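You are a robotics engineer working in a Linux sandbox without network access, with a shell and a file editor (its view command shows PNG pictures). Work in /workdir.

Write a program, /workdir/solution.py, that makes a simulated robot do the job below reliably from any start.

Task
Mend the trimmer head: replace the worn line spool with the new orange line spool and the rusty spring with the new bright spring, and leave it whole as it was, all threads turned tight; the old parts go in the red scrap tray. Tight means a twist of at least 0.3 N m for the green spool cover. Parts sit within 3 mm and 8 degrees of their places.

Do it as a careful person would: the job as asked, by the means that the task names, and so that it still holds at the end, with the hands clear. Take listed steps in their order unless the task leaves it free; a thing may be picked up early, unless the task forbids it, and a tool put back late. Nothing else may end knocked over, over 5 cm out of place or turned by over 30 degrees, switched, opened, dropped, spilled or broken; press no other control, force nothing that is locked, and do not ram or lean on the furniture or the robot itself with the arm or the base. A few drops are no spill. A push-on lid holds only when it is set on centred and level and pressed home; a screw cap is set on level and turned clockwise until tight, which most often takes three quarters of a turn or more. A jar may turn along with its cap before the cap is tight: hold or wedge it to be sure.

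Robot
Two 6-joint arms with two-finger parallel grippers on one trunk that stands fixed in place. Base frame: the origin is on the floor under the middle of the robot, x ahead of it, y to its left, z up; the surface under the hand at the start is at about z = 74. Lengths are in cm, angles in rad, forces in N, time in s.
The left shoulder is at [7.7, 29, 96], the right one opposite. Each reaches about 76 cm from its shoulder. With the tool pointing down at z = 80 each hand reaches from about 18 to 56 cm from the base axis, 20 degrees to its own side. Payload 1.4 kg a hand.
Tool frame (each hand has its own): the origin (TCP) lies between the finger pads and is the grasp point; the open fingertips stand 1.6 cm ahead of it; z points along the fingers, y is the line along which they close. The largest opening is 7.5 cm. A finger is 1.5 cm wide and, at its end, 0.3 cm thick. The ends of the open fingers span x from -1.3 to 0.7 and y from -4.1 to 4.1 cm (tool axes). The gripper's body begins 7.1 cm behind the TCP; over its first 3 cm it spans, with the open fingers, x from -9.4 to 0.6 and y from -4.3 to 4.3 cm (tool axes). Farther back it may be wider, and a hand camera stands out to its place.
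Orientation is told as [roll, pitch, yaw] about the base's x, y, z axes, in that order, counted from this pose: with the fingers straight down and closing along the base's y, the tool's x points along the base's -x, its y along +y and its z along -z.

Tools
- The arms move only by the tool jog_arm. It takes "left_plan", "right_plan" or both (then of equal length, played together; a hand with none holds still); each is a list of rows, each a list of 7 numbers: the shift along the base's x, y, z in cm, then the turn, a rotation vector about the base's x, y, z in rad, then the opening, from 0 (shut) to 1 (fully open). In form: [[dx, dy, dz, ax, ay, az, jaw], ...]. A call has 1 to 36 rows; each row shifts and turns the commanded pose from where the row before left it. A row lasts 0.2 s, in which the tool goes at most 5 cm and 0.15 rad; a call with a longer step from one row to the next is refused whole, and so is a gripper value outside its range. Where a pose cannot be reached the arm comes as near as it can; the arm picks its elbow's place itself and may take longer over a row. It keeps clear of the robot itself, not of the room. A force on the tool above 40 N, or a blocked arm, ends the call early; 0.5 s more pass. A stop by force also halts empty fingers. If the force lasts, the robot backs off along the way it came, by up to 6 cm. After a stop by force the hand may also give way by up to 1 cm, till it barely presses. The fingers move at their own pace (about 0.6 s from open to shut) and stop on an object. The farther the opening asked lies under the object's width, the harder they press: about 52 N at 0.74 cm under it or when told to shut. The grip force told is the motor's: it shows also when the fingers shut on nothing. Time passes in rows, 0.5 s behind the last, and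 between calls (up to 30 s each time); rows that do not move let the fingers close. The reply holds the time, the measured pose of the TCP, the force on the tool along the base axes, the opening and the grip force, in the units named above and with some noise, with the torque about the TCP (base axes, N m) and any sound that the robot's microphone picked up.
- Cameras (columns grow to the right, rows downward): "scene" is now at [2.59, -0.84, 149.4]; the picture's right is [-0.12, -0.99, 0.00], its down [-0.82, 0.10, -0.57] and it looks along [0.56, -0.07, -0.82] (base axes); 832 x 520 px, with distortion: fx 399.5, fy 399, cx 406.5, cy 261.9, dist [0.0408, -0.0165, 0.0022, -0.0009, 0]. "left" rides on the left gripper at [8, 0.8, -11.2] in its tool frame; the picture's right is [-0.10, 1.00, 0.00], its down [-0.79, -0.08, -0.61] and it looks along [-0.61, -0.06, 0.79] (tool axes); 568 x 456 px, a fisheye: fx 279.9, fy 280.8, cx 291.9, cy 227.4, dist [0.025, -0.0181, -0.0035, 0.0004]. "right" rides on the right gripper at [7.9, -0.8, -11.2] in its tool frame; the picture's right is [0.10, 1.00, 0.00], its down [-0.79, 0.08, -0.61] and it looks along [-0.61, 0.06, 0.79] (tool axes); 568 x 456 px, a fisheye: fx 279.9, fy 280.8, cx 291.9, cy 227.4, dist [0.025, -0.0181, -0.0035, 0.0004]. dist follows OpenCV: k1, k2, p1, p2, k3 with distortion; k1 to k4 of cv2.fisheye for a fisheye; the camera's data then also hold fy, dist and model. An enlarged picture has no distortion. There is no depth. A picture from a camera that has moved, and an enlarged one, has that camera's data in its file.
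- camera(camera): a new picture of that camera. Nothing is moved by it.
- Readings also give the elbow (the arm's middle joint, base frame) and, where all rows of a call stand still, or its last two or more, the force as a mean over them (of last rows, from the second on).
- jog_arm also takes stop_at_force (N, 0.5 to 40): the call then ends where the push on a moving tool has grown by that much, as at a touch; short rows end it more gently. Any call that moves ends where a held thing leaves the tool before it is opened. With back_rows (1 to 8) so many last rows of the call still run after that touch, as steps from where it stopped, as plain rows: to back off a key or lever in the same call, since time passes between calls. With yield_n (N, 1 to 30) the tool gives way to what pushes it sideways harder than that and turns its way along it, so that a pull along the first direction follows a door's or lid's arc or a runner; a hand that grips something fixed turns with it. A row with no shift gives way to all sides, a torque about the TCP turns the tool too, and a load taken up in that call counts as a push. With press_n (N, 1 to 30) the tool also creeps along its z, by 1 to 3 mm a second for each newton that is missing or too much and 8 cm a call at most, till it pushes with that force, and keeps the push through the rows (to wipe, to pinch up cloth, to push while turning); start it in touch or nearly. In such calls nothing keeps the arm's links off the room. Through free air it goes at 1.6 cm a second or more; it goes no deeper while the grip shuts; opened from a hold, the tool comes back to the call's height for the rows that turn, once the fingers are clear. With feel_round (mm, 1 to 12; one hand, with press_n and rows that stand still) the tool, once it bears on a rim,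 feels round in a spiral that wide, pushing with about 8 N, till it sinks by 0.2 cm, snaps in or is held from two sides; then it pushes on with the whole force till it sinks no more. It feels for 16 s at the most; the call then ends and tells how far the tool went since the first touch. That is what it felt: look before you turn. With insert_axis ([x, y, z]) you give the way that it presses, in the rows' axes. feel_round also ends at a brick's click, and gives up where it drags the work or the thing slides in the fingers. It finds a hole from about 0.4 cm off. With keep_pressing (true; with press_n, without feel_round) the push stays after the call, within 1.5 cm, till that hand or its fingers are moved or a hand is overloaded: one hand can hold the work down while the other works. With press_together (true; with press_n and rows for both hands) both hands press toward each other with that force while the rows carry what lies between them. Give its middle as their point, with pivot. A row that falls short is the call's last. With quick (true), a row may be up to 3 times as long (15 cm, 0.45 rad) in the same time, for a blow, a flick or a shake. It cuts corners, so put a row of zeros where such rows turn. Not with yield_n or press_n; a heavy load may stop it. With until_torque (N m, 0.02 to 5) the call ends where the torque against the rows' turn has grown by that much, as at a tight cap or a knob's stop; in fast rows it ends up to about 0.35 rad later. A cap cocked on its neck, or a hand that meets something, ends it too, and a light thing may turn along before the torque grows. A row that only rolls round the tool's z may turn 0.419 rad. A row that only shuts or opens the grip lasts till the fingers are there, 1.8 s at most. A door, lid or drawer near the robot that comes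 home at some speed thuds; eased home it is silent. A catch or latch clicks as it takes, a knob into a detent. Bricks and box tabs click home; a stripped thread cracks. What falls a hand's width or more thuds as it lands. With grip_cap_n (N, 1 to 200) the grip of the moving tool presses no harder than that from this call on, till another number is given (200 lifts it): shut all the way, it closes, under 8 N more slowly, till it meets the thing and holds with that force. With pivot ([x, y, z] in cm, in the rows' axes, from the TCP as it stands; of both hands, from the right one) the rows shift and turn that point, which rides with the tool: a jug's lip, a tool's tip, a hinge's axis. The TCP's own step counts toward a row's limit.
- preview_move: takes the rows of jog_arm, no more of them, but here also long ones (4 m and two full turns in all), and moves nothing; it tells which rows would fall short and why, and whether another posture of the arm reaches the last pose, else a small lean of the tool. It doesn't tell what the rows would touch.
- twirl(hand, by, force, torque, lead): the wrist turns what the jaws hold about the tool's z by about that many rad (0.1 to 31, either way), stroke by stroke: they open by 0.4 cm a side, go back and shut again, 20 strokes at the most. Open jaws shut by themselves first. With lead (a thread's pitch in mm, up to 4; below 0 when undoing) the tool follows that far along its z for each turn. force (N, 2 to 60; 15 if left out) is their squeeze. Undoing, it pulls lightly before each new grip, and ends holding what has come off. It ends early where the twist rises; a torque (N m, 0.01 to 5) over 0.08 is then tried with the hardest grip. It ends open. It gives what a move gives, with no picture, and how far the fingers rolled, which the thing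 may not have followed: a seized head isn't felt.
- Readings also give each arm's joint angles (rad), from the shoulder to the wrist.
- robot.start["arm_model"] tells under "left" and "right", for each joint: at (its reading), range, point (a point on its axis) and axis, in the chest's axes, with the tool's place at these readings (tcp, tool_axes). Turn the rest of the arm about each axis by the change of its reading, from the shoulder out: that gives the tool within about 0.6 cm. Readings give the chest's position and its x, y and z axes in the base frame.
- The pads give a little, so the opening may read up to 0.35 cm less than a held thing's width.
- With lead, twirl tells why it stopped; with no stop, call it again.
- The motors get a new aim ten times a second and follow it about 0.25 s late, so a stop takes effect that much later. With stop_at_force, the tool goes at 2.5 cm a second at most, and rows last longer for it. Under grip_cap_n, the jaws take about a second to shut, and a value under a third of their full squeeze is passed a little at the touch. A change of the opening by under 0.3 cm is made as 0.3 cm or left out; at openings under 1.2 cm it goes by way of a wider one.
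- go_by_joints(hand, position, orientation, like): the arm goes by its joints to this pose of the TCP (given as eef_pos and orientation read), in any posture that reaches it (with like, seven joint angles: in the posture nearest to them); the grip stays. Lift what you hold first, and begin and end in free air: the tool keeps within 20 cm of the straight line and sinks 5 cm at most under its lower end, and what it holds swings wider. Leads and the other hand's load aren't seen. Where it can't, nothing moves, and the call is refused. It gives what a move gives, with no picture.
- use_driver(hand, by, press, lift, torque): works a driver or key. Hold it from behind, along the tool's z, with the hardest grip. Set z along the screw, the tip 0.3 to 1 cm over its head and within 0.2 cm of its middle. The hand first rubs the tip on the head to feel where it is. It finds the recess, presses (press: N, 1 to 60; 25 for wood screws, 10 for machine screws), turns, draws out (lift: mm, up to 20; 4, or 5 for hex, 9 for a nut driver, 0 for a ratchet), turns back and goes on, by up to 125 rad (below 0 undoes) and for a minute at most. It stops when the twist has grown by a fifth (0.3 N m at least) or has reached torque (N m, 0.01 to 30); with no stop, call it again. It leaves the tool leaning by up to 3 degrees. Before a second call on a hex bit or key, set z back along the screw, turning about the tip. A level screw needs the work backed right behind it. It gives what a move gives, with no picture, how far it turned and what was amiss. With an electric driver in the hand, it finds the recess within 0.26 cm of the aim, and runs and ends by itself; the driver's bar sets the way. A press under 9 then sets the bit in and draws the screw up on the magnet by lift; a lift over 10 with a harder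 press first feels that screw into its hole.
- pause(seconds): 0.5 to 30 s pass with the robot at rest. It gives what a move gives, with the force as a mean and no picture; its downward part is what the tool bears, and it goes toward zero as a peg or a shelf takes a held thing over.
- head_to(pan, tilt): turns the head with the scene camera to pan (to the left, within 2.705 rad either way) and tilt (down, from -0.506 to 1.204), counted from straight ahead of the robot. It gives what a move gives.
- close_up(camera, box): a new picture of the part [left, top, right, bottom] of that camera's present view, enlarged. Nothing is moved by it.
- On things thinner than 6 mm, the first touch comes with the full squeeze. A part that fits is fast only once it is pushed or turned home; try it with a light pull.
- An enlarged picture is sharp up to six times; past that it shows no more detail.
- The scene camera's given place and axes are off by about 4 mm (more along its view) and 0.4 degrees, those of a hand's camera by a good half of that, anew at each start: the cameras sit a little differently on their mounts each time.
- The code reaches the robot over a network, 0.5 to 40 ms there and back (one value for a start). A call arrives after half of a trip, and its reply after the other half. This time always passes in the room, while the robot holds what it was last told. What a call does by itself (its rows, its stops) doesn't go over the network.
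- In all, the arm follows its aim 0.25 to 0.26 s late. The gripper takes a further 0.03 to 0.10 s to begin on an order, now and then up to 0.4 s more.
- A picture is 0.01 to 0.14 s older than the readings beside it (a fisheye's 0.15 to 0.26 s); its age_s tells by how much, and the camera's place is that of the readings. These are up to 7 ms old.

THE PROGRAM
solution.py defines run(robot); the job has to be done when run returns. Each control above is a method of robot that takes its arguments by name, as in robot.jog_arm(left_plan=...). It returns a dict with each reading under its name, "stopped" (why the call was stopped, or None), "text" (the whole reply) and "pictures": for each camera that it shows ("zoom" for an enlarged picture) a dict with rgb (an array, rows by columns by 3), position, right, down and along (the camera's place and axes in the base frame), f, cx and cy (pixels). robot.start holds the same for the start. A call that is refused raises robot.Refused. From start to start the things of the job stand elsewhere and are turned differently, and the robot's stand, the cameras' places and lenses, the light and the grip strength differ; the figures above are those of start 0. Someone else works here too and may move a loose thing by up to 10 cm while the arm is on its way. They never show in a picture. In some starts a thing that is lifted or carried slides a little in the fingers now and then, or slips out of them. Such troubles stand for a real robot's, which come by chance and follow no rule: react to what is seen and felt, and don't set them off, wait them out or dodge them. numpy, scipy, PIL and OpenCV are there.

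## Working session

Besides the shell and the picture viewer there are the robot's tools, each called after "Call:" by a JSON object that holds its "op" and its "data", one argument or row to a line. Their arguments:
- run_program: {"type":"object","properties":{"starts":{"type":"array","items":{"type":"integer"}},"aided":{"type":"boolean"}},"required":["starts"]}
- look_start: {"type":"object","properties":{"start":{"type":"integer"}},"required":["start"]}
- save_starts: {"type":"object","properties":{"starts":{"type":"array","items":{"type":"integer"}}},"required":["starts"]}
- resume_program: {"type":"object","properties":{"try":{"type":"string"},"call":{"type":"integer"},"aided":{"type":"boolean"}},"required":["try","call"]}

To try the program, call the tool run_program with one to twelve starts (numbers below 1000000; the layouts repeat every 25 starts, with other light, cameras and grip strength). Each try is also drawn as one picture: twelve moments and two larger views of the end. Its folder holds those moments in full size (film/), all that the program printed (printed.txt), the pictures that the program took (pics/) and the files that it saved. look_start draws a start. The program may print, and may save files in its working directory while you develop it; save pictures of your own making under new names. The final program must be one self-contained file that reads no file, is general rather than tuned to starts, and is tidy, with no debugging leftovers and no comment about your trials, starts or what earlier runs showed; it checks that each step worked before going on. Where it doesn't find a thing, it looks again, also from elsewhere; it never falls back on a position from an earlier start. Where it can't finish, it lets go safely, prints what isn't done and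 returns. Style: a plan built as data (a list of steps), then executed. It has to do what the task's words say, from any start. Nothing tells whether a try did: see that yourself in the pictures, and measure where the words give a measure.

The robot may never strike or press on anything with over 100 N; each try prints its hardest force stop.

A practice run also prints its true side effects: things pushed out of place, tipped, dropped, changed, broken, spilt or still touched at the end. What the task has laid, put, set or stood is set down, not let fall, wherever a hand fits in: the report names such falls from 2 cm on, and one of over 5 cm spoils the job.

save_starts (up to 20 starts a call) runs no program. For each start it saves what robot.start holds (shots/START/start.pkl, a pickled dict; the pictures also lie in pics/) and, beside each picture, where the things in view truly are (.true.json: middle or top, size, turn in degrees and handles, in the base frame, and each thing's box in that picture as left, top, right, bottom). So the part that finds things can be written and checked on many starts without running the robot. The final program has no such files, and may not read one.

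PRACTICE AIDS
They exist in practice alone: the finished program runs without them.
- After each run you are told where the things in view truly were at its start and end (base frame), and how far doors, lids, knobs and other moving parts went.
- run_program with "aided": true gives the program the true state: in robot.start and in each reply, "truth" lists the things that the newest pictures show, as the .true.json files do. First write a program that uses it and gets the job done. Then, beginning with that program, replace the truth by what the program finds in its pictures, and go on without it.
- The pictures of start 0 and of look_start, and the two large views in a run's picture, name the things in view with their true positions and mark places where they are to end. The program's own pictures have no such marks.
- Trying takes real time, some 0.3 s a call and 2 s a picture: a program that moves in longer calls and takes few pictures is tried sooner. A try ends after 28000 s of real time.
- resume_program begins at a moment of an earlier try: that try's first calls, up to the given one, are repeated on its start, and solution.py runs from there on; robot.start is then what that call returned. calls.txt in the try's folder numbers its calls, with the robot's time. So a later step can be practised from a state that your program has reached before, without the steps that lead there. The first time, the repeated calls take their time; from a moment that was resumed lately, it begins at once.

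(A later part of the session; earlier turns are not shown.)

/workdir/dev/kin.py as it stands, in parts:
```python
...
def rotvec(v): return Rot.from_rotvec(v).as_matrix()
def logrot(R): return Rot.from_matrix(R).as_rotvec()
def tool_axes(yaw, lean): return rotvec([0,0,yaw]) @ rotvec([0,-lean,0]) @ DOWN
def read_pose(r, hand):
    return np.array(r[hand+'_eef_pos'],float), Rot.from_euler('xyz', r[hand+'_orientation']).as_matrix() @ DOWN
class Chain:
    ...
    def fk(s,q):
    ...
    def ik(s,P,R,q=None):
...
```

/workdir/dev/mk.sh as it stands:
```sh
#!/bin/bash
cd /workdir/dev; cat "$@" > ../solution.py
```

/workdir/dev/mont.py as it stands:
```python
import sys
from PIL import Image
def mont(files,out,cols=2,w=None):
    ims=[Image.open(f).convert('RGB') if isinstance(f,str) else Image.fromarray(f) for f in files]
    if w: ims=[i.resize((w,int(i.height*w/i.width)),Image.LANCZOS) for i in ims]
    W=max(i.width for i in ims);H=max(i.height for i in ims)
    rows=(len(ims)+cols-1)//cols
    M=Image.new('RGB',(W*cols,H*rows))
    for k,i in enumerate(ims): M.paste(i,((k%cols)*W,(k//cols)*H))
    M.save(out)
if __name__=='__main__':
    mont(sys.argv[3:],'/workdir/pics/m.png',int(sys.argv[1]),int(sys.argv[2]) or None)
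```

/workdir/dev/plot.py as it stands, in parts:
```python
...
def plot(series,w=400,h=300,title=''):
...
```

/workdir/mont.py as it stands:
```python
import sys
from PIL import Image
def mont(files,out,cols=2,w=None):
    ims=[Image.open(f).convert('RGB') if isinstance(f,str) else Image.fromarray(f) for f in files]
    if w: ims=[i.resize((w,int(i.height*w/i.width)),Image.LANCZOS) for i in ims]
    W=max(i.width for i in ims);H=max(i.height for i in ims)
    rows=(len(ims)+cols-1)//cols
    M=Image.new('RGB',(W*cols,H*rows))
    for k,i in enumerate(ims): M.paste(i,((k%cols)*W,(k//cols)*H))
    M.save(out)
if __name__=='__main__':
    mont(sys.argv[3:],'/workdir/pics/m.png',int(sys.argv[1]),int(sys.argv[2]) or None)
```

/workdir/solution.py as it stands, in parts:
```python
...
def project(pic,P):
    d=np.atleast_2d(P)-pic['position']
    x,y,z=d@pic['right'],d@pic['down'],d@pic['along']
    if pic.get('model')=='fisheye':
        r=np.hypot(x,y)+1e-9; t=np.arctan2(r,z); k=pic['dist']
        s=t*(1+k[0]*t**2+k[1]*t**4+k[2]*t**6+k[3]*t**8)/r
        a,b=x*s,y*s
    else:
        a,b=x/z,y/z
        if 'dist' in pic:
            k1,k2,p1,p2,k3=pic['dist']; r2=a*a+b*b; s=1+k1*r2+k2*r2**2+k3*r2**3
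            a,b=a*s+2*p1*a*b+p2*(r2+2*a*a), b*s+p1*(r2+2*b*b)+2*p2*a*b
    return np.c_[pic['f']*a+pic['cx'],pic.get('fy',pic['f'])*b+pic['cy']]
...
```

View /workdir/pics/m.png

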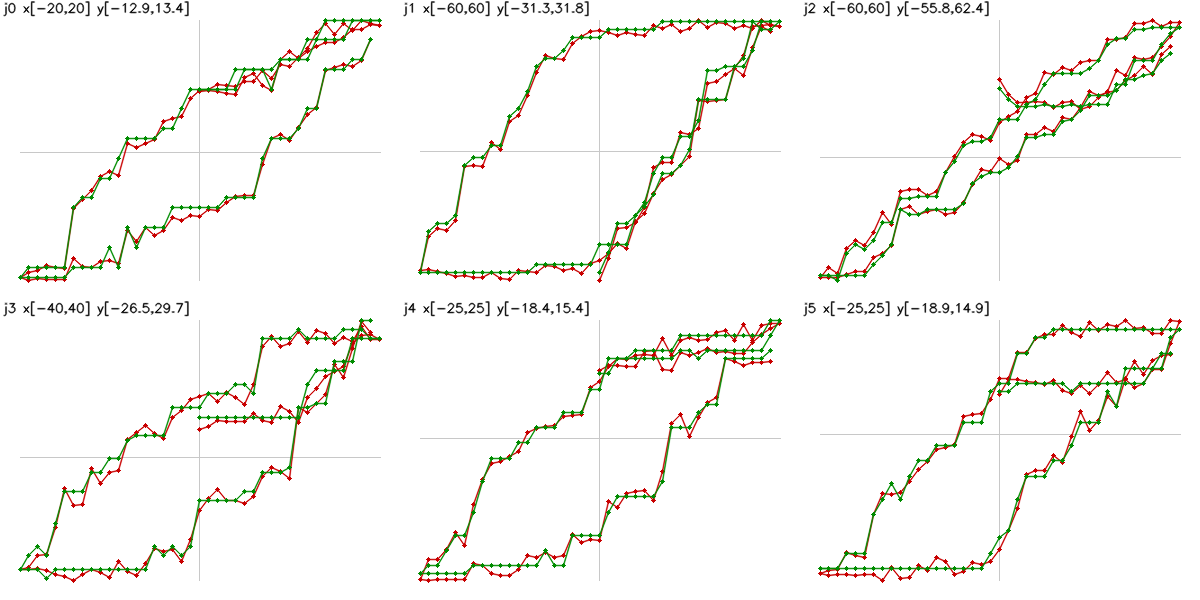

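```bash
cd /workdir/dev
cat > vis.py <<'EOF'
from scipy.ndimage import map_coordinates, gaussian_filter1d
UP = np.array([0.0, 0.0, 1.0])
def unit(v): return v / np.linalg.norm(v, axis=-1, keepdims=True)
class View:
    """A picture with its camera model."""
    def __init__(self, pic):
        self.rgb = np.asarray(pic['rgb'], np.float32)
        self.eye = np.array(pic['position'], float)
        self.axes = Rot.from_matrix(np.column_stack([pic['right'], pic['down'], pic['along']])).as_matrix()
        self.K = np.array([[pic['f'], 0, pic['cx']], [0, pic.get('fy', pic['f']), pic['cy']], [0, 0, 1.0]])
        self.fisheye = pic.get('model') == 'fisheye'
        self.dist = np.array(pic.get('dist', np.zeros(5)), float)
        self.size = np.array(self.rgb.shape[1::-1])
    def project(self, points):
        x, y, z = ((np.atleast_2d(points) - self.eye) @ self.axes).T
        k = self.dist
        if self.fisheye:
            r = np.hypot(x, y) + 1e-9
            t = np.arctan2(r, z)
            s = t * (1 + k[0] * t**2 + k[1] * t**4 + k[2] * t**6 + k[3] * t**8) / r
            a, b = x * s, y * s
        else:
            a, b = x / np.maximum(z, 0.1), y / np.maximum(z, 0.1)
            r = np.minimum(a * a + b * b, 2.5)
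            s = 1 + k[0] * r + k[1] * r**2 + k[4] * r**3
            a, b = a * s + 2 * k[2] * a * b + k[3] * (r + 2 * a * a), b * s + k[2] * (r + 2 * b * b) + 2 * k[3] * a * b
        return np.column_stack([a, b]) * self.K[[0, 1], [0, 1]] + self.K[:2, 2]
    def rays(self, pixels):
        undistort = cv2.fisheye.undistortPoints if self.fisheye else cv2.undistortPoints
        flat = undistort(np.array(pixels, float).reshape(-1, 1, 2), self.K, self.dist).reshape(-1, 2)
        return unit(np.column_stack([flat, np.ones(len(flat))])) @ self.axes.T
    def on_level(self, pixels, z):
        d = self.rays(pixels)
        return self.eye + d * ((z - self.eye[2]) / np.minimum(d[:, 2:], -1e-3))

class Lathe:
    """A solid of revolution; profile is (radius, height) from the foot up."""
    def __init__(self, profile):
        self.r, self.z = np.array(profile, float).T
    def inside(self, p, margin=0.0):
        z = p[..., 2]
        r = np.interp(z, self.z + np.arange(len(self.z)) * 1e-6, self.r)
        return (z > self.z[0] - margin) & (z < self.z[-1] + margin) & (np.hypot(p[..., 0], p[..., 1]) < r + margin)
    def outline(self, eye):
        """Points of the outer outline as seen from eye, with the outward directions."""
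        points, tangents, outs = [], [], []
        for r, z in zip(self.r, self.z):
            a = np.linspace(0, 2 * np.pi, int(120 * r / self.r.max()), endpoint=False)
            radial = np.column_stack([np.cos(a), np.sin(a), 0 * a])
            points.append(r * radial + z * UP); tangents.append(np.cross(UP, radial))
        bearing, far = np.arctan2(eye[1], eye[0]), np.hypot(*eye[:2]) + 1e-9
        for r0, z0, r1, z1 in zip(self.r, self.z, self.r[1:], self.z[1:]):
            c = (r0 + (r1 - r0) / max(z1 - z0, 1e-6) * (eye[2] - z0)) / far
            if abs(c) < 1:
                n = max(1, int(19 * np.hypot(r1 - r0, z1 - z0) / self.r.max()))
                s = (np.arange(n)[:, None] + 0.5) / n
                for a in (bearing - np.arccos(c), bearing + np.arccos(c)):
                    radial = np.array([np.cos(a), np.sin(a), 0])
                    along = (r1 - r0) * radial + (z1 - z0) * UP
                    points.append(r0 * radial + z0 * UP + s * along); tangents.append(np.tile(along, (n, 1)))
        return grazing(self, np.vstack(points), np.vstack(tangents), eye)
class Block:
    def __init__(self, half_x, half_y, low, high):
        self.low, self.high = np.array([-half_x, -half_y, low]), np.array([half_x, half_y, high])
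    def inside(self, p, margin=0.0):
        return np.all((p > self.low - margin) & (p < self.high + margin), axis=-1)
    def outline(self, eye):
        points, tangents = [], []
        for k in range(3):
            n = int((self.high[k] - self.low[k]) / 0.25)
            for a in (self.low, self.high):
                for b in (self.low, self.high):
                    p = np.zeros((n, 3))
                    p[:, k] = np.linspace(self.low[k] + 0.3, self.high[k] - 0.3, n)
                    p[:, k - 1], p[:, k - 2] = a[k - 1], b[k - 2]
                    points.append(p); tangents.append(np.tile(np.eye(3)[k], (n, 1)))
        return grazing(self, np.vstack(points), np.vstack(tangents), eye)
RAY_STEPS = np.sinh(np.linspace(-1, 1, 121) * 5.5) * 0.08
def grazing(shape, points, tangents, eye):
    sight = unit(points - eye)
    across = unit(np.cross(sight, tangents) + 1e-12)
    line = points[:, None] + sight[:, None] * RAY_STEPS[:, None]
    plus, minus = (shape.inside(line + s * across[:, None]).any(axis=1) for s in (0.015, -0.015))
    keep = plus != minus
    return points[keep], np.where(plus[:, None], -across, across)[keep]

def ramp(x, a, b): return np.clip((x - a) / (b - a), 0, 1)
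def tint(rgb):
    """Log ratios red/green and green/blue."""
    l = np.log(rgb + 6.0)
    return l[..., 0] - l[..., 1], l[..., 1] - l[..., 2]
def is_green(rgb):
    rg, gb = tint(rgb); return ramp(gb, 0.35, 0.6) * ramp(-rg, -0.02, 0.08)
def is_orange(rgb):
    rg, gb = tint(rgb); return ramp(gb, 0.45, 0.65) * ramp(rg, 0.02, 0.12)
def is_mat(rgb):
    rg, gb = tint(rgb); return ramp(-rg, 0.08, 0.2) * ramp(-gb, -0.35, -0.2)
def is_wood(rgb):
    rg, gb = tint(rgb); return ramp(rg, 0.0, 0.08) * ramp(-rg, -0.55, -0.4) * ramp(gb, 0.05, 0.12)

def edge_offsets(view, pixels, normals, reach, inner, outer):
    """How far along each normal the edge between the inner and the outer colour lies, and how clear it is."""
    gap = 4
    s = np.arange(-reach - gap, reach + gap + 1, dtype=np.float32)
    side = normals[:, ::-1] * [1, -1]
    grid = pixels[:, None] + normals[:, None] * s[:, None]
    strip = np.mean([cv2.remap(view.rgb, (grid + k * side[:, None]).astype(np.float32), None, cv2.INTER_LINEAR) for k in (-2, -1, 0, 1, 2)], axis=0)
    slope = np.linalg.norm(gaussian_filter1d(strip, 1.0, axis=1, order=1), axis=2)[:, gap:-gap]
    strip = gaussian_filter1d(strip, 1.0, axis=1)
    seen = np.all((grid > 2) & (grid < view.size - 3), axis=2)
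    fits = (inner(strip) * seen)[:, :-2 * gap] * (outer(strip) * seen)[:, 2 * gap:]
    peak = np.zeros(slope.shape, bool)
    peak[:, 1:-1] = (slope[:, 1:-1] >= slope[:, :-2]) & (slope[:, 1:-1] > slope[:, 2:])
    score = peak * fits * np.sqrt(slope)
    rows, k = np.arange(len(score)), np.clip(score.argmax(axis=1), 1, 2 * reach - 1)
    a, b, c = slope[rows, k - 1], slope[rows, k], slope[rows, k + 1]
    offset = k - reach + np.clip(0.5 * (a - c) / np.minimum(a - 2 * b + c, -1e-6), -0.5, 0.5)
    return offset, peak[rows, k] * ramp(fits[rows, k], 0.2, 0.6) * ramp(b, 1.5, 5)

def fit_pose(view, looks, pose, slack, reaches=(24, 16, 10, 6, 4, 3), hidden=None, draw=None):
    """looks: (shape, inner colour, outer colour). slack: how far position (cm) and turn (rad) may be off."""
    p0, R0 = pose
    p, R = np.array(p0, float), R0
    for reach in reaches:
        P, N, U, W = [], [], [], []
        for shape, inner, outer in looks:
            points, out = shape.outline((view.eye - p) @ R)
            if hidden is not None:
                keep = ~hidden(p + points @ R.T); points, out = points[keep], out[keep]
            if not len(points): continue
            u = view.project(p + points @ R.T)
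            n = unit(view.project(p + (points + 0.01 * out) @ R.T) - u + 1e-12)
            offset, weight = edge_offsets(view, u, n, reach, inner, outer)
            P.append(points); N.append(n); U.append(u + n * offset[:, None]); W.append(weight)
        P, N, U, W = np.vstack(P), np.vstack(N), np.vstack(U), np.concatenate(W)
        for scale in (reach / 2, reach / 4, reach / 6):
            arm = P @ R.T
            u = view.project(p + arm)
            miss = np.sum((U - u) * N, axis=1)
            G = np.column_stack([np.sum((view.project(p + arm + 0.01 * e) - u) * N, axis=1) * 100 for e in np.eye(3)])
            J = np.hstack([G, np.cross(arm, G)])
            w = W / (1 + (miss / scale) ** 2) ** 2 / (3 * scale) ** 2
            prior = 1 / np.square(slack)
            H = J.T @ (J * w[:, None]) + np.diag(prior)
            step = np.linalg.solve(H, J.T @ (w * miss) - prior * np.r_[p - p0, logrot(R @ R0.T)])
            p, R = p + step[:3], rotvec(step[3:]) @ R
    miss -= J @ step
    good = (W > 0.3) & (np.abs(miss) < 1.5)
    if draw is not None:
        for a, b, g, w in zip(view.project(p + P @ R.T), U, good, W):
            if np.all(np.abs(a)<5000): cv2.circle(draw, tuple(np.round(a*16).astype(int)), 20, (255, 255, 255) if g else (255, 0, 255) if w>0.3 else (0,0,255), -1, cv2.LINE_AA, 4)
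    return dict(p=p, R=R, share=good.mean(), count=good.sum(), rms=np.sqrt(np.mean(miss[good] ** 2)) if good.any() else 9, sigma=np.sqrt(np.diag(np.linalg.inv(H))), P=P, miss=miss, W=W, G=G)
EOF
cat > dv.py <<'EOF'
import glob,sys,time,json
exec(open('/workdir/dev/kin.py').read()); exec(open('/workdir/dev/vis.py').read())
from mont import mont
from PIL import Image
np.set_printoptions(precision=2,suppress=True,linewidth=200)
def load(f):
    d=pickle.load(open(f,'rb')); return View(d['pic']),d
def loadpng(f):
    d=json.load(open(f[:-4]+'.json')); d['rgb']=np.array(Image.open(f).convert('RGB')); return View(d)
def ring(im,v,p,R,r,z,col=(255,255,0),n=40):
    a=np.linspace(0,2*np.pi,n,endpoint=False)
    for u in v.project(p+np.c_[r*np.cos(a),r*np.sin(a),z+0*a]@R.T): cv2.circle(im,tuple(np.round(u*16).astype(int)),14,col,-1,cv2.LINE_AA,4)
def lastrun(k=-1): return sorted(glob.glob('/workdir/runs/*/'))[k]
EOF
cat > t1.py <<'EOF'
from dv import *
v=loadpng('../runs/004_start0/pics/004_zoom.png')
print('screws',v.on_level([[155,224],[668,177],[159,502],[701,450]],76))
print('corners',v.on_level([[106,189],[712,135],[757,490]],76))
notf=lambda f:(lambda c:1-f(c))
for hx,hy,h in [(5,8,2),(5.5,8,2),(5,8,1.8)]:
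  for sk in (1.6,1.7,1.8):
    COVER=Lathe([(4.45,0),(4.45,sk),(2.5,sk),(2.5,3.2)]); BOARD=Block(hx,hy,0,h)
    out=[];ims=[]
    for n in ['hz0','hz1','hz2','hz3','hz4','sz0']:
        v,d=load(f'../runs/005_start0/{n}.pkl'); im=v.rgb.astype(np.uint8).copy()
        sl=[1,1,1,.08,.08,.08] if n[0]=='h' else [1,1,.3,.01,.01,.1]
        c=fit_pose(v,[(COVER,is_green,notf(is_green))],(np.array([51,3,78.6]),np.eye(3)),sl,(40,30,16,10,6,4,3),draw=im)
        b=fit_pose(v,[(BOARD,is_wood,is_mat)],(c['p']-4.6*c['R'][:,2],c['R']),sl,(40,30,16,10,6,4,3),draw=im)
        ims.append(im); out.append((c['share'],c['rms'],b['share'],b['rms']))
        if (hx,h,sk)==(5,2,1.7): print(n,c['p'],np.degrees(logrot(c['R'])),b['p']+4.6*b['R'][:,2],np.degrees(logrot(b['R'])),b['sigma'])
    print(hx,hy,h,sk,np.mean(out,0))
    if (hx,h,sk)==(5,2,1.7): mont(ims[:2]+ims[5:],'../pics/m.png',3,500)
EOF
python3 t1.py
```

```text
screws [[55.04  9.82 76.  ]
 [54.99 -3.52 76.  ]
 [46.69  9.81 76.  ]
 [46.62 -3.54 76.  ]]
corners [[56.3  11.07 76.  ]
 [56.21 -4.8  76.  ]
 [45.32 -4.79 76.  ]]
5 8 2 1.6 [0.87 0.53 0.55 0.23]
hz0 [51.21  3.04 78.28] [ 0.15 -0.3  -0.86] [50.58  3.14 78.55] [ 0.68  0.11 -1.01] [0.03 0.03 0.16 0.02 0.01 0.  ]
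hz1 [50.81  3.08 78.29] [1.64 0.27 0.2 ] [50.21  3.05 78.51] [ 0.85  0.7  -0.73] [0.02 0.01 0.1  0.02 0.01 0.  ]
hz2 [50.98  3.36 78.35] [-0.47  1.44 -1.02] [50.41  3.53 78.4 ] [-0.57  0.39 -1.89] [0.11 0.11 0.42 0.05 0.02 0.01]
hz3 [50.99  3.07 78.42] [-0.04 -0.5  -1.04] [50.39  3.19 78.66] [0.54 0.26 0.08] [0.03 0.06 0.24 0.03 0.01 0.  ]
hz4 [52.02  2.4  78.95] [ 0.06 -1.12 -0.17] [51.02  2.43 79.37] [ 0.42 -7.56 -0.59] [0.03 0.01 0.04 0.01 0.01 0.  ]
sz0 [51.04  3.12 78.48] [-0.01 -0.04 -1.87] [50.72  3.16 78.2 ] [ 0.14 -0.05 -0.01] [0.05 0.01 0.07 0.01 0.01 0.  ]
5 8 2 1.7 [0.81 0.54 0.54 0.22]
5 8 2 1.8 [0.8  0.54 0.55 0.23]
5.5 8 2 1.6 [0.87 0.53 0.66 0.23]
5.5 8 2 1.7 [0.81 0.54 0.66 0.24]
5.5 8 2 1.8 [0.8  0.54 0.65 0.23]
5 8 1.8 1.6 [0.87 0.53 0.55 0.15]
5 8 1.8 1.7 [0.81 0.54 0.54 0.12]
5 8 1.8 1.8 [0.8  0.54 0.54 0.12]
```

View /workdir/pics/m.png

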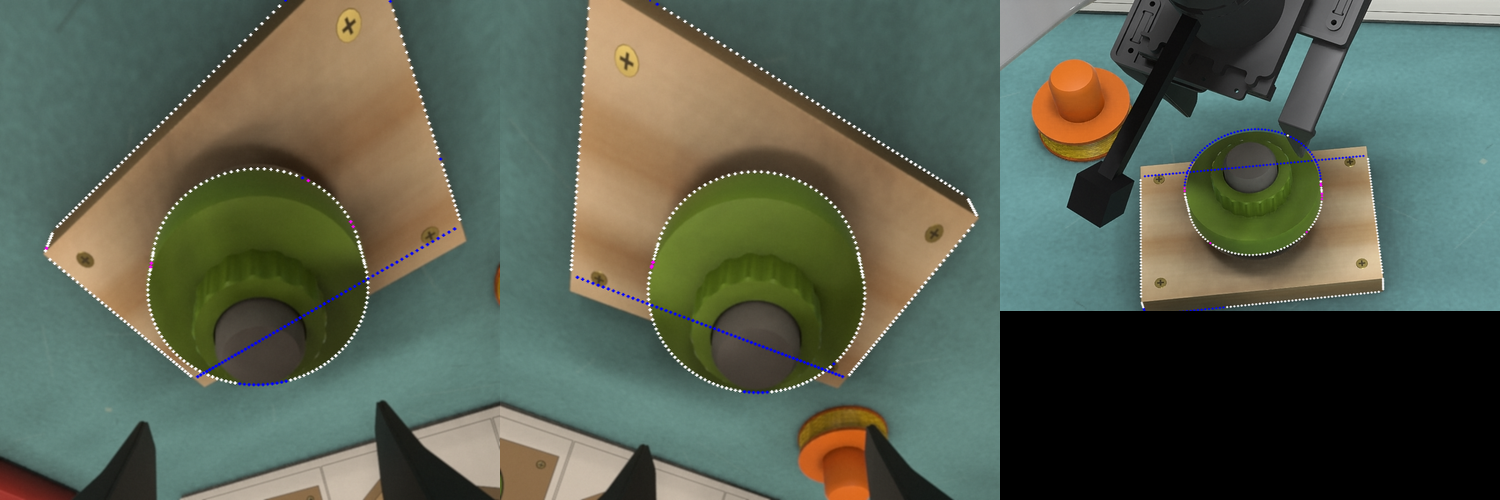

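```bash
cd /workdir/dev && cat >> dv.py <<'EOF'
from scipy.optimize import minimize
notf=lambda f:(lambda c:1-f(c))
def fitdims(make,x0,views,poses,slacks,step=0.1,maxfev=120):
    poses=[(lambda c:(c['p'],c['R']))(fit_pose(v,make(x0),p,s,(40,30,16,10,6,4))) for v,p,s in zip(views,poses,slacks)]
    def cost(x):
        t=0
        for v,p,s in zip(views,poses,slacks):
            c=fit_pose(v,make(x),p,s,(8,6)); m=c['miss'];w=c['W']
            t+=np.sum(w*np.log(1+m**2/0.25))/w.sum()
        return t/len(views)
    x0=np.array(x0,float)
    r=minimize(cost,x0,method='Nelder-Mead',options=dict(initial_simplex=np.vstack([x0,x0+step*np.eye(len(x0))]),maxfev=maxfev,xatol=0.003))
    print('dims',np.round(r.x,3).tolist(),r.fun)
    return r.x
EOF
cat > t1.py <<'EOF'
from dv import *
N=['hz0','hz1','hz2','hz3','hz4','sz0','sz1']
V=[load(f'../runs/005_start0/{n}.pkl')[0] for n in N]+[loadpng('../runs/004_start0/pics/004_zoom.png')]; N+=['s']
S=[[1,1,1,.08,.08,.08] if n[0]=='h' else [1,1,.3,.01,.01,.1] for n in N]
mb=lambda x:[(Block(x[0],8,0,x[1]),is_wood,is_mat)]
mc=lambda x:[(Lathe([(4.45,0),(4.45,x[0]),(x[1],x[2]),(2.5,x[2]),(2.5,3.2)]),is_green,notf(is_green))]
xb=fitdims(mb,[5.5,1.9],V,[(np.array([51,3,74]),np.eye(3))]*8,S,maxfev=40)
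xc=fitdims(mc,[1.3,4.3,1.6],V,[(np.array([51,3,78.6]),np.eye(3))]*8,S,maxfev=80)
ims=[]
for n,v,sl in zip(N,V,S):
    im=v.rgb.astype(np.uint8).copy(); t=time.time()
    c=fit_pose(v,mc(xc),(np.array([51,3,78.6]),np.eye(3)),sl,(40,30,16,10,6,4,3),draw=im); t=time.time()-t
    b=fit_pose(v,mb(xb),(c['p']-4.6*c['R'][:,2],c['R']),sl,(40,30,16,10,6,4,3),draw=im)
    print(n,c['p'],np.degrees(logrot(c['R'])),b['p']+4.6*b['R'][:,2],np.degrees(logrot(b['R'])),np.r_[c['share'],c['rms'],b['share'],b['rms'],t])
    ring(im,v,c['p'],c['R'],2.5,3.2);ring(im,v,c['p'],c['R'],1.7,3.2);ring(im,v,c['p'],c['R'],xc[1],xc[2]);ring(im,v,c['p'],c['R'],2.5,xc[2],(255,0,0))
    ims.append(im)
mont([ims[1],ims[-1][:,130:700]],'../pics/m.png',2)
EOF
time python3 t1.py
```

```text
dims [5.5, 1.8] 0.061133497100083214
dims [1.216, 4.377, 1.536] 0.4792899979208408
hz0 [51.09  3.12 78.67] [ 0.08 -0.38  0.87] [51.06  3.15 78.71] [ 0.38  0.2  -1.05] [0.84 0.43 0.7  0.11 0.05]
hz1 [50.71  3.04 78.64] [ 1.53  0.07 -0.28] [50.68  3.02 78.69] [ 1.07  0.76 -0.7 ] [0.94 0.37 0.75 0.08 0.05]
hz2 [50.97  3.46 78.69] [-0.48  0.55  1.23] [50.97  3.48 78.74] [ 0.34  0.6  -2.11] [0.93 0.5  0.52 0.17 0.05]
hz3 [50.87  3.16 78.84] [ 0.24 -0.2   0.77] [50.86  3.18 78.87] [0.61 0.26 0.1 ] [0.94 0.44 0.71 0.14 0.05]
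hz4 [51.93  2.46 79.19] [-0.78 -2.37  0.21] [51.9   2.51 79.19] [-0.66 -2.03 -0.94] [0.83 0.29 0.64 0.19 0.05]
sz0 [51.11  3.13 78.39] [ 0.1  -0.11  0.54] [51.15  3.15 78.34] [0.39 0.13 0.03] [0.88 0.41 0.75 0.11 0.04]
sz1 [51.06  3.12 78.46] [ 0.07 -0.02  0.17] [51.13  3.15 78.36] [0.31 0.06 0.04] [0.78 0.55 0.7  0.14 0.04]
s [51.05  3.14 78.44] [ 0.23 -0.15  2.3 ] [51.14  3.15 78.26] [ 0.42 -0.14  0.03] [0.99 0.35 0.52 0.08 0.04]
real	0m14.547s
user	0m13.445s
sys	0m1.276s
```

View /workdir/pics/m.png

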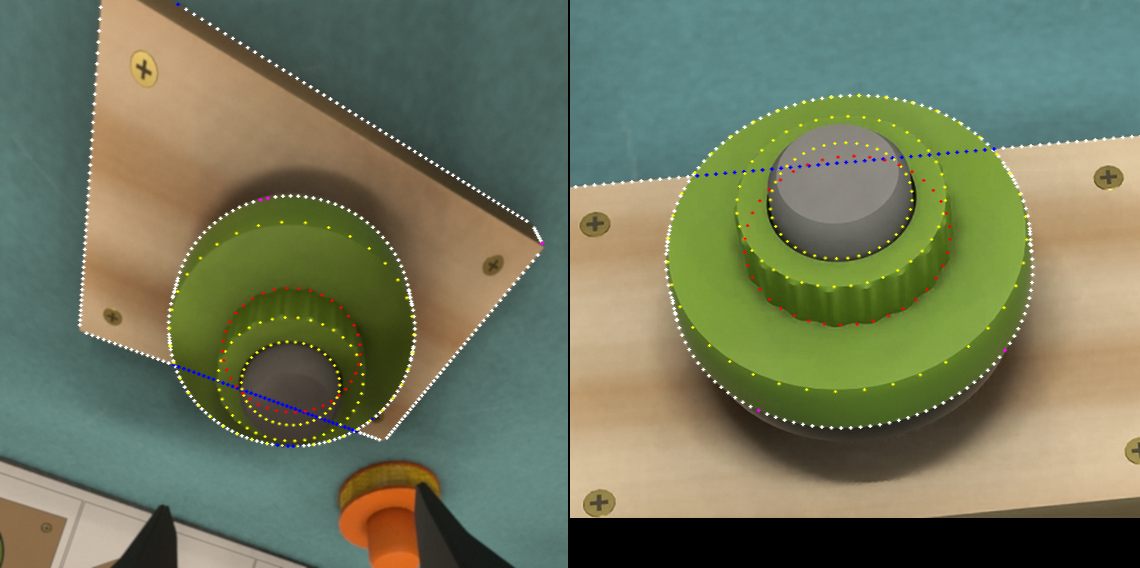

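```bash
cd /workdir/dev && cat > t2.py <<'EOF'
from dv import *; from plot import *
L=np.load('../runs/008_start0/log.npy')
d=pickle.load(open('../shots/0/start.pkl','rb'))
C=Chain(d['arm_model']['left'],np.array(d['chest position']))
q0,_=C.ik(np.array([48,5,90.]),tool_axes(np.arctan2(-27,45),np.radians(20)))
T=[]
for l in L:
    P,R,J,pt=C.fk(q0+l[6:12]); T.append(-(J[:3].T@l[18:21]/100+J[3:].T@l[21:24]))
T=np.array(T); E=L[:,:6]-L[:,6:12]
A=np.c_[E,np.ones(len(E))]
K=np.linalg.lstsq(A,T,rcond=None)[0]; print(K.T); print((A@K-T).std(0))
K=np.linalg.lstsq(A,L[:,18:24],rcond=None)[0]; print(K.T); print((A@K-L[:,18:24]).std(0))
x=np.arange(len(L))
mont([plot([(x,E[:,j]/np.abs(E[:,j]).max()),(x,T[:,j]/np.abs(T[:,j]).max())],title=f'j{j}',h=200) for j in range(6)],'../pics/m.png',3)
EOF
python3 t2.py
```

```text
[[  66.53    1.35    2.82   -1.31  -32.79   15.8     0.01]
 [ -70.05    1.48   57.88   49.15   70.42  -39.33    0.07]
 [-150.04  -46.81   86.49   91.15  157.74 -101.93    0.2 ]
 [-124.79  -50.33   59.36   70.05  133.77  -88.85    0.18]
 [ -19.65   -0.81   -0.84    0.86   12.83   -5.15   -0.01]
 [   3.45    0.69    1.46    0.99   -1.27    4.45   -0.  ]]
[0.25 0.61 1.   0.72 0.09 0.04]
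[[-367.31 -177.94  206.93  216.75  433.67 -296.88    0.73]
 [ 370.43  111.88 -111.34 -133.28 -325.46  217.83   -0.38]
 [-114.52   35.48  101.4    48.78  132.26  -72.32    0.25]
 [  -5.24    0.41   -1.06   -1.6     1.15   -3.25    0.01]
 [  -0.06    0.21   -0.31   -3.46    3.36   -3.66    0.01]
 [   0.81   -0.34   -1.11   -1.49   -1.33   -3.46    0.01]]
[2.56 1.59 1.01 0.03 0.03 0.03]
```

View /workdir/pics/m.png

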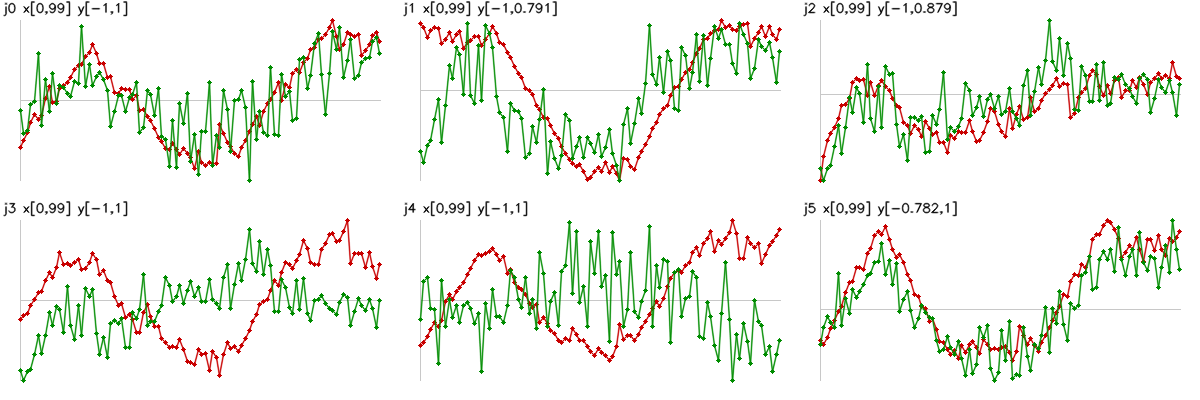

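```bash
cd /workdir/dev && cat > arm.py <<'EOF'
FRICTION = np.array([7, 28, 14, 12, 8, 8]) * 1e-3
class Trouble(Exception):
    pass
class Arm:
    def __init__(self, robot, name):
        self.robot, self.name = robot, name
        self.chain = Chain(robot.start['arm_model'][name], np.array(robot.start['chest position']))
        self.q = np.delete(robot.start[name + '_joint angles'], 2)
        self.note(robot.start)
        self.aim = self.q.copy()
        self.lag = np.array([-FRICTION, FRICTION])
        self.heading = np.zeros(6)
        self.jaw = 1.0
        self.shift, self.twist = np.zeros(3), np.eye(3)
        self.verbose = False
    def note(self, reply):
        self.reply = reply
        self.read = read_pose(reply, self.name)
        self.q = self.chain.ik(*self.read, np.delete(reply[self.name + '_joint angles'], 2))[0]
        self.width = reply[self.name + '_width']
    @property
    def pose(self):
        return self.read[0] + self.shift, self.twist @ self.read[1]
    def joints_for(self, p, R, near):
        q, miss = self.chain.ik(p - self.shift, self.twist.T @ R, near)
        if miss > 0.1 or q[2] < 0.4:
            raise Trouble('out of reach %s %s' % (p, q))
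        return q
    def play(self, aims, rest=1, **options):
        rows, (p, R) = [], self.chain.fk(self.aim)[:2]
        for aim in aims:
            p1, R1 = self.chain.fk(aim)[:2]
            step = np.r_[p1 - p, logrot(R1 @ R.T)]
            n = int(max(np.linalg.norm(step[:3]) / 4.9, np.linalg.norm(step[3:]) / 0.145)) + 1
            rows += [[*map(float, step / n), self.jaw]] * n
            p, R, self.aim = p1, R1, aim
        rows += [[0, 0, 0, 0, 0, 0, self.jaw]] * rest
        for k in range(0, len(rows), 36):
            self.note(self.robot.jog_arm(**{self.name + '_plan': rows[k:k + 36]}, **options))
            if self.reply['stopped']:
                print('STOPPED', self.reply['stopped']); self.aim = self.q.copy(); break
    def follow(self, poses, rest=1, push=0):
        """Along the poses, each joint led by its own friction lag."""
        q, lead, aims, run = self.q, np.clip(self.aim - self.q - push, *self.lag), [], np.zeros(6)
        for p, R in poses:
            step = self.joints_for(p, R, q) - q
            q, lead = q + step, np.clip(lead + 8 * step, *self.lag)
            run = np.where(run * step >= 0, run + step, step)
            aims.append(q + lead + push)
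        self.play(aims, rest)
        self.heading = np.where(np.abs(run) > 0.008, np.sign(run), 0)
    def learn(self):
        for j in np.flatnonzero(self.heading):
            k = int(self.heading[j] > 0)
            self.lag[k, j] += 0.3 * np.clip(self.aim[j] - self.q[j] - self.lag[k, j], -0.02, 0.02)
            self.lag[1 - k, j] = (min if k else max)(self.lag[1 - k, j], self.lag[k, j] - self.heading[j] * FRICTION[j] * 0.8)
    def line(self, p, R, pace=3.0):
        p0, R0 = self.pose
        turn = logrot(R @ R0.T)
        n = int(1.3 * max(np.linalg.norm(p - p0) / pace, np.linalg.norm(turn) / 0.11)) + 2
        s = np.arange(1, n + 1) / n
        s = s - 0.6 * np.sin(2 * np.pi * s) / (2 * np.pi)
        return [(p0 + k * (p - p0), rotvec(k * turn) @ R0) for k in s]
    def go(self, p, R=None, pace=3.0, within=None):
        p, R = np.array(p, float), self.pose[1] if R is None else R
        self.follow(self.line(p, R, pace), 2)
        self.learn()
        return self.settle(p, R, within) if within else 0
    def settle(self, p, R, within, tries=8):
        for attempt in range(tries):
            miss = np.r_[p - self.pose[0], logrot(R @ self.pose[1].T)]
            if self.verbose: print('     ', attempt, (miss * [10, 10, 10, 57, 57, 57]).round(1), ((self.aim - self.q) * 1e3).round())
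            if np.linalg.norm(miss[:3] * [1, 1, 0.5]) < within and np.linalg.norm(miss[3:]) < 0.02:
                return attempt
            W = np.array([1, 1, 0.7, 8, 8, 5])
            J = self.chain.fk(self.q)[2] * W[:, None]
            step = np.linalg.solve(J.T @ J + 20 * np.eye(6), J.T @ (miss * W))
            way = np.sign(step) * (np.abs(step) > 0.0007)
            edge = np.where(way > 0, self.lag[1], self.lag[0]) - 0.25 * way * FRICTION
            lead = self.aim - self.q
            lead = np.where((way == self.heading) | (way * (lead - edge) >= 0), lead, edge)
            self.heading = np.where(way != 0, way, self.heading)
            self.play([self.q + lead + step * np.abs(way)])
        return tries
EOF
cat > e4.py <<'EOF'
def run(robot):
    a=Arm(robot,'left'); rng=np.random.default_rng(0)
    H=np.array([48,5,88.]); az=np.arctan2(-27,45); L=np.radians(20); R=tool_axes(az,L)
    a.go(H,R,within=0.1); N=[];E=[]
    for i in range(40):
        a.verbose=i>=34
        P=H+rng.normal(size=3)*(1.0 if i%2 else 0.3)
        a.go(P,R,pace=0.7); E.append(a.pose[0]-P); N.append(a.settle(P,R,0.08,12))
    print(N,np.std(E,0),a.lag*1e3)
EOF
./mk.sh kin.py base.py vis.py arm.py e4.py
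```

```text
(no output)
```

Call:
{"op": "run_program", "data": {
  "starts": [0,1],
  "aided": true
}}

```text
start 0: the program ran to its end; ended at 197 s after 172 calls; force stops 0; side effects: none; picture: runs/009_start0/film.png
truly, at the start (base frame, cm): bright spring middle [48.6, 27.4, 75.4], turned 79.0 degrees; orange line spool middle [62.1, 15.1, 76.9], turned 174.0 degrees; green spool cover middle [51.0, 3.0, 80.2], turned -90.0 degrees; worn line spool middle [51.0, 3.0, 80.1], turned -90.0 degrees; trimmer scrap top [54.5, -35.0, 74.4], turned -90.0 degrees; red scrap tray middle [54.5, -35.0, 75.5], turned -90.0 degrees
truly, at the end (base frame, cm): bright spring middle [48.6, 27.4, 75.4], turned 79.0 degrees; orange line spool middle [62.1, 15.1, 76.9], turned 174.0 degrees; green spool cover middle [51.0, 3.0, 80.2], turned -90.0 degrees; worn line spool middle [51.0, 3.0, 80.1], turned -90.0 degrees; trimmer scrap top [54.5, -35.0, 74.4], turned -90.0 degrees; leaflet middle [80.5, 1.1, 87.3], turned -99.0 degrees; red scrap tray middle [54.5, -35.0, 75.5], turned -90.0 degrees
      0 [-0.1  0.7  0.   0.1  0.2  0. ] [  1.  27. -25.  21.   9.   9.]
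      0 [ 0.5  0.3 -0.3 -0.  -0.   0.3] [  6. -34.  11. -13.  10.  13.]
      0 [-0.4 -0.6 -0.8  0.2  0.1  0.2] [ -5.  30.   8. -10.  -7.  -6.]
      1 [ 0.7  0.9  2.4 -0.2 -0.1  0.2] [  1.  24. -19. -10.   4.   7.]
      2 [-0.7 -0.6  0.7  0.1 -0.1  0. ] [ -2. -30. -18.  14.  -5.   8.]
      3 [ 0.   1.4  0.3 -0.   0.1  0.2] [  1. -31. -17.  16.   4.   8.]
      4 [ 1.3 -0.9  0.7 -0.1 -0.4 -0.2] [ -4. -32.   7.  10.  -7.   6.]
      5 [-0.5  2.1 -2.4  0.1  0.2  0.1] [  1. -32. -11. -13.   7.  -7.]
      6 [-1.5 -0.1 -0.1  0.1  0.1 -0.2] [-3. 20.  7. -8.  6. -8.]
      7 [-0.2  1.9 -1.3  0.   0.2  0.1] [  1. -26.   9.  15.   4. -10.]
      8 [-0.7  0.3 -0.   0.1 -0.1 -0. ] [-4. 18. 13. 15. -5. -9.]
      0 [ 0.2  1.5  1.   0.1 -0.  -0.1] [ -9.  24. -22.  20.  -4. -14.]
      1 [-0.5  0.8 -0.8  0.   0.2 -0.1] [-11. -27. -21.  21.   5. -15.]
      2 [ 0.5  0.4  0.4 -0.1  0.1  0.2] [-13. -27.   5.  23.  -9. -12.]
      0 [-0.   0.4 -0.2  0.1  0.  -0.1] [ -7.  27. -23.  19.  -9.   8.]
      0 [-0.7  0.4 -0.4  0.  -0.2 -0.1] [ -6. -34. -10.  10.  -9. -11.]
      1 [-0.6 -0.3 -0.7 -0.2 -0.  -0.2] [ -7. -33.   9.  10.   4. -14.]
[12, 1, 9, 1, 12, 6, 5, 0, 11, 12, 3, 2, 0, 0, 1, 0, 6, 0, 7, 4, 3, 1, 0, 0, 0, 0, 9, 0, 6, 1, 0, 0, 3, 0, 0, 0, 8, 2, 0, 1] [0.07 0.08 0.12] [[ -6.83 -34.72 -18.8  -12.22 -10.6  -10.07]
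 [  6.47  26.07  10.84  15.61   9.13  10.43]]

start 1: the program ran to its end; ended at 275 s after 252 calls; force stops 0; side effects: none; picture: runs/009_start1/film.png
truly, at the start (base frame, cm): bright spring middle [45.1, 21.1, 75.4], turned -151.0 degrees; orange line spool middle [43.1, 29.8, 76.9], turned -113.0 degrees; green spool cover middle [51.0, 3.0, 80.2], turned -90.0 degrees; worn line spool middle [51.0, 3.0, 80.1], turned -90.0 degrees; trimmer scrap top [54.5, -35.0, 74.4], turned -90.0 degrees
truly, at the end (base frame, cm): bright spring middle [45.1, 21.1, 75.4], turned -151.0 degrees; orange line spool middle [43.1, 29.8, 76.9], turned -113.0 degrees; green spool cover middle [51.0, 3.0, 80.2], turned -90.0 degrees; worn line spool middle [51.0, 3.0, 80.1], turned -90.0 degrees; trimmer scrap top [54.5, -35.0, 74.4], turned -90.0 degrees; leaflet middle [69.2, 3.4, 87.3], turned -87.0 degrees; red scrap tray middle [54.5, -35.0, 75.5], turned -90.0 degrees
  -0.2] [-5. 17.  8. 12.  7.  6.]
      5 [ 0.6  1.5 -0.4  0.1  0.1  0.1] [  1.  18. -27.  -8.  -7. -10.]
      6 [-1.3 -0.1 -1.1  0.2  0.3 -0.1] [ -5.  19. -26.  -6.  -7. -10.]
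      7 [-0.1  2.1 -1.4  0.1  0.2  0.2] [  1.  19.  12.  14.  -7. -10.]
      8 [-0.1 -1.   0.1 -0.1 -0.1 -0.1] [-4. 19. 12. 13. -7. -9.]
      9 [ 2.4  0.8  2.3 -0.1 -0.2  0.2] [  0.  20.   2.  -5.  -7. -10.]
      10 [-3.8  1.1 -4.5  0.4  0.8 -0.1] [ -5. -27. -10.  -7.  -9.  -9.]
      11 [ 1.6  0.5  1.6 -0.1 -0.2  0.2] [ 2. 19. -2. 19. -8. -9.]
      0 [ 0.6  1.  -1.7  0.1  0.1 -0.1] [  4.  28. -27.  15.  -2.   7.]
      1 [-1.2 -0.7 -0.5  0.1  0.1 -0.3] [ -4.  27.   9.  -9.  -1. -11.]
      2 [ 1.5  0.1  2.4 -0.3 -0.4  0. ] [  3.  23.   9.  11.  -1. -11.]
      3 [-3.   0.6 -2.9  0.2  0.5 -0.2] [ -5. -27. -15. -10.  -3. -11.]
      4 [ 2.5 -0.3  3.2 -0.3 -0.6  0.1] [  3.  18.  -3.  16.  -6. -11.]
      5 [-1.  -2.   0.3 -0.2 -0.1 -0.3] [ -3. -30. -20. -15.   7. -11.]
      6 [ 0.4  0.7  0.1 -0.  -0.   0. ] [  3. -27.   2. -10.  -8. -11.]
      7 [-1.4 -1.1 -0.1  0.1  0.1 -0.1] [ -3. -28.   3.  -9.  -7.  -9.]
      8 [ 3.3 -1.   1.8 -0.3 -0.4  0.1] [  3. -22. -10.  15.  -7.  -9.]
      9 [ 1.7 -2.6  2.4 -0.3 -0.4 -0.2] [ -4.  18. -31. -15.  -8. -11.]
      10 [-0.   1.4  0.4  0.1  0.2  0.1] [  2.  18. -32. -10.  -8. -10.]
      11 [-1.2 -0.8 -1.4  0.2  0.3 -0.2] [ -4. -23. -31.  16.  -8. -11.]
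      0 [-1.3 -1.6  0.2 -0.3  0.  -0.1] [ -6. -35. -22.  14. -14. -11.]
      1 [ 1.1  1.3 -2.4  0.1  0.   0.2] [  2. -28.   4.  14. -11.   8.]
      2 [-0.1 -1.1 -1.  -0.1  0.1 -0.1] [ -5.  22.   2. -11.   6.   8.]
      3 [ 1.2  1.7 -0.3 -0.1 -0.1  0.1] [  0.  20.   6. -15.  -9.   7.]
      4 [-1.4  0.   0.7  0.1  0.2 -0.1] [ -4.  21.   1.  -4.  -8. -10.]
      5 [ 0.2  1.6 -0.4  0.1  0.2  0.2] [  1. -27.   2.  15.  -8.  -9.]
      6 [-0.  -1.  -0.3 -0.  -0.  -0.1] [ -4. -26.   1.  13.  -8.  -9.]
      7 [ 1.4  1.7  0.7 -0.1 -0.1  0.3] [ -0.  17. -23. -11.  -8.  -9.]
      8 [-1.  -0.1 -0.6  0.1  0.2 -0.1] [ -4. -25. -24.  -6.  -8. -10.]
      9 [ 2.6  0.   2.2 -0.1 -0.2  0.3] [  2. -23.  -5.  17.  -8.  -8.]
      10 [ 0.3 -0.8  1.  -0.  -0.  -0.2] [ -5. -24. -24. -11.  -9.   6.]
      11 [ 1.3  1.2  0.6 -0.  -0.   0.2] [  1. -24. -24.  13.  -8.  -9.]
[5, 2, 3, 5, 5, 12, 0, 12, 6, 12, 8, 2, 12, 1, 12, 0, 4, 2, 4, 0, 6, 3, 4, 0, 0, 3, 12, 3, 0, 0, 12, 2, 10, 0, 4, 1, 4, 12, 12, 12] [0.11 0.09 0.14] [[ -7.42 -33.26 -26.92 -12.85 -11.22 -12.25]
 [  6.27  26.05  10.29  16.69  11.54  10.91]]
```

```bash
cd /workdir/dev && python3 - <<'EOF'
s=open('arm.py').read()
a=s.index("            way = np.sign(step) * (np.abs(step) > 0.0007)"); b=s.index("        return tries")
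s=s[:a]+"""            lead = self.aim - self.q
            lead = np.clip(lead + step * FRICTION / 0.005, np.minimum(lead, self.lag[0]), np.maximum(lead, self.lag[1]))
            self.play([self.q + lead + 0.8 * step])
"""+s[b:]
open('arm.py','w').write(s)
EOF
sed -i 's/a.verbose=i>=34/a.verbose=False/' e4.py; ./mk.sh kin.py base.py vis.py arm.py e4.py
```

```text
(no output)
```

Call:
{"op": "run_program", "data": {
  "starts": [1],
  "aided": true
}}

```text
start 1: the program ran to its end; ended at 172 s after 142 calls; force stops 0; side effects: none; picture: runs/010_start1/film.png
truly, at the start (base frame, cm): bright spring middle [45.1, 21.1, 75.4], turned -151.0 degrees; orange line spool middle [43.1, 29.8, 76.9], turned -113.0 degrees; green spool cover middle [51.0, 3.0, 80.2], turned -90.0 degrees; worn line spool middle [51.0, 3.0, 80.1], turned -90.0 degrees; trimmer scrap top [54.5, -35.0, 74.4], turned -90.0 degrees
truly, at the end (base frame, cm): bright spring middle [45.1, 21.1, 75.4], turned -151.0 degrees; orange line spool middle [43.1, 29.8, 76.9], turned -113.0 degrees; green spool cover middle [51.0, 3.0, 80.2], turned -90.0 degrees; worn line spool middle [51.0, 3.0, 80.1], turned -90.0 degrees; trimmer scrap top [54.5, -35.0, 74.4], turned -90.0 degrees; leaflet middle [69.2, 3.4, 87.3], turned -87.0 degrees; red scrap tray middle [54.5, -35.0, 75.5], turned -90.0 degrees
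[0, 10, 8, 1, 5, 1, 1, 0, 11, 2, 5, 8, 2, 2, 3, 2, 3, 2, 3, 0, 1, 1, 1, 0, 0, 0, 4, 0, 0, 2, 5, 3, 10, 0, 1, 1, 0, 2, 0, 0] [0.08 0.07 0.13] [[ -7.43 -31.1  -23.64 -13.89 -11.1  -14.8 ]
 [  5.64  28.22  11.8   14.81  12.03   9.79]]
```

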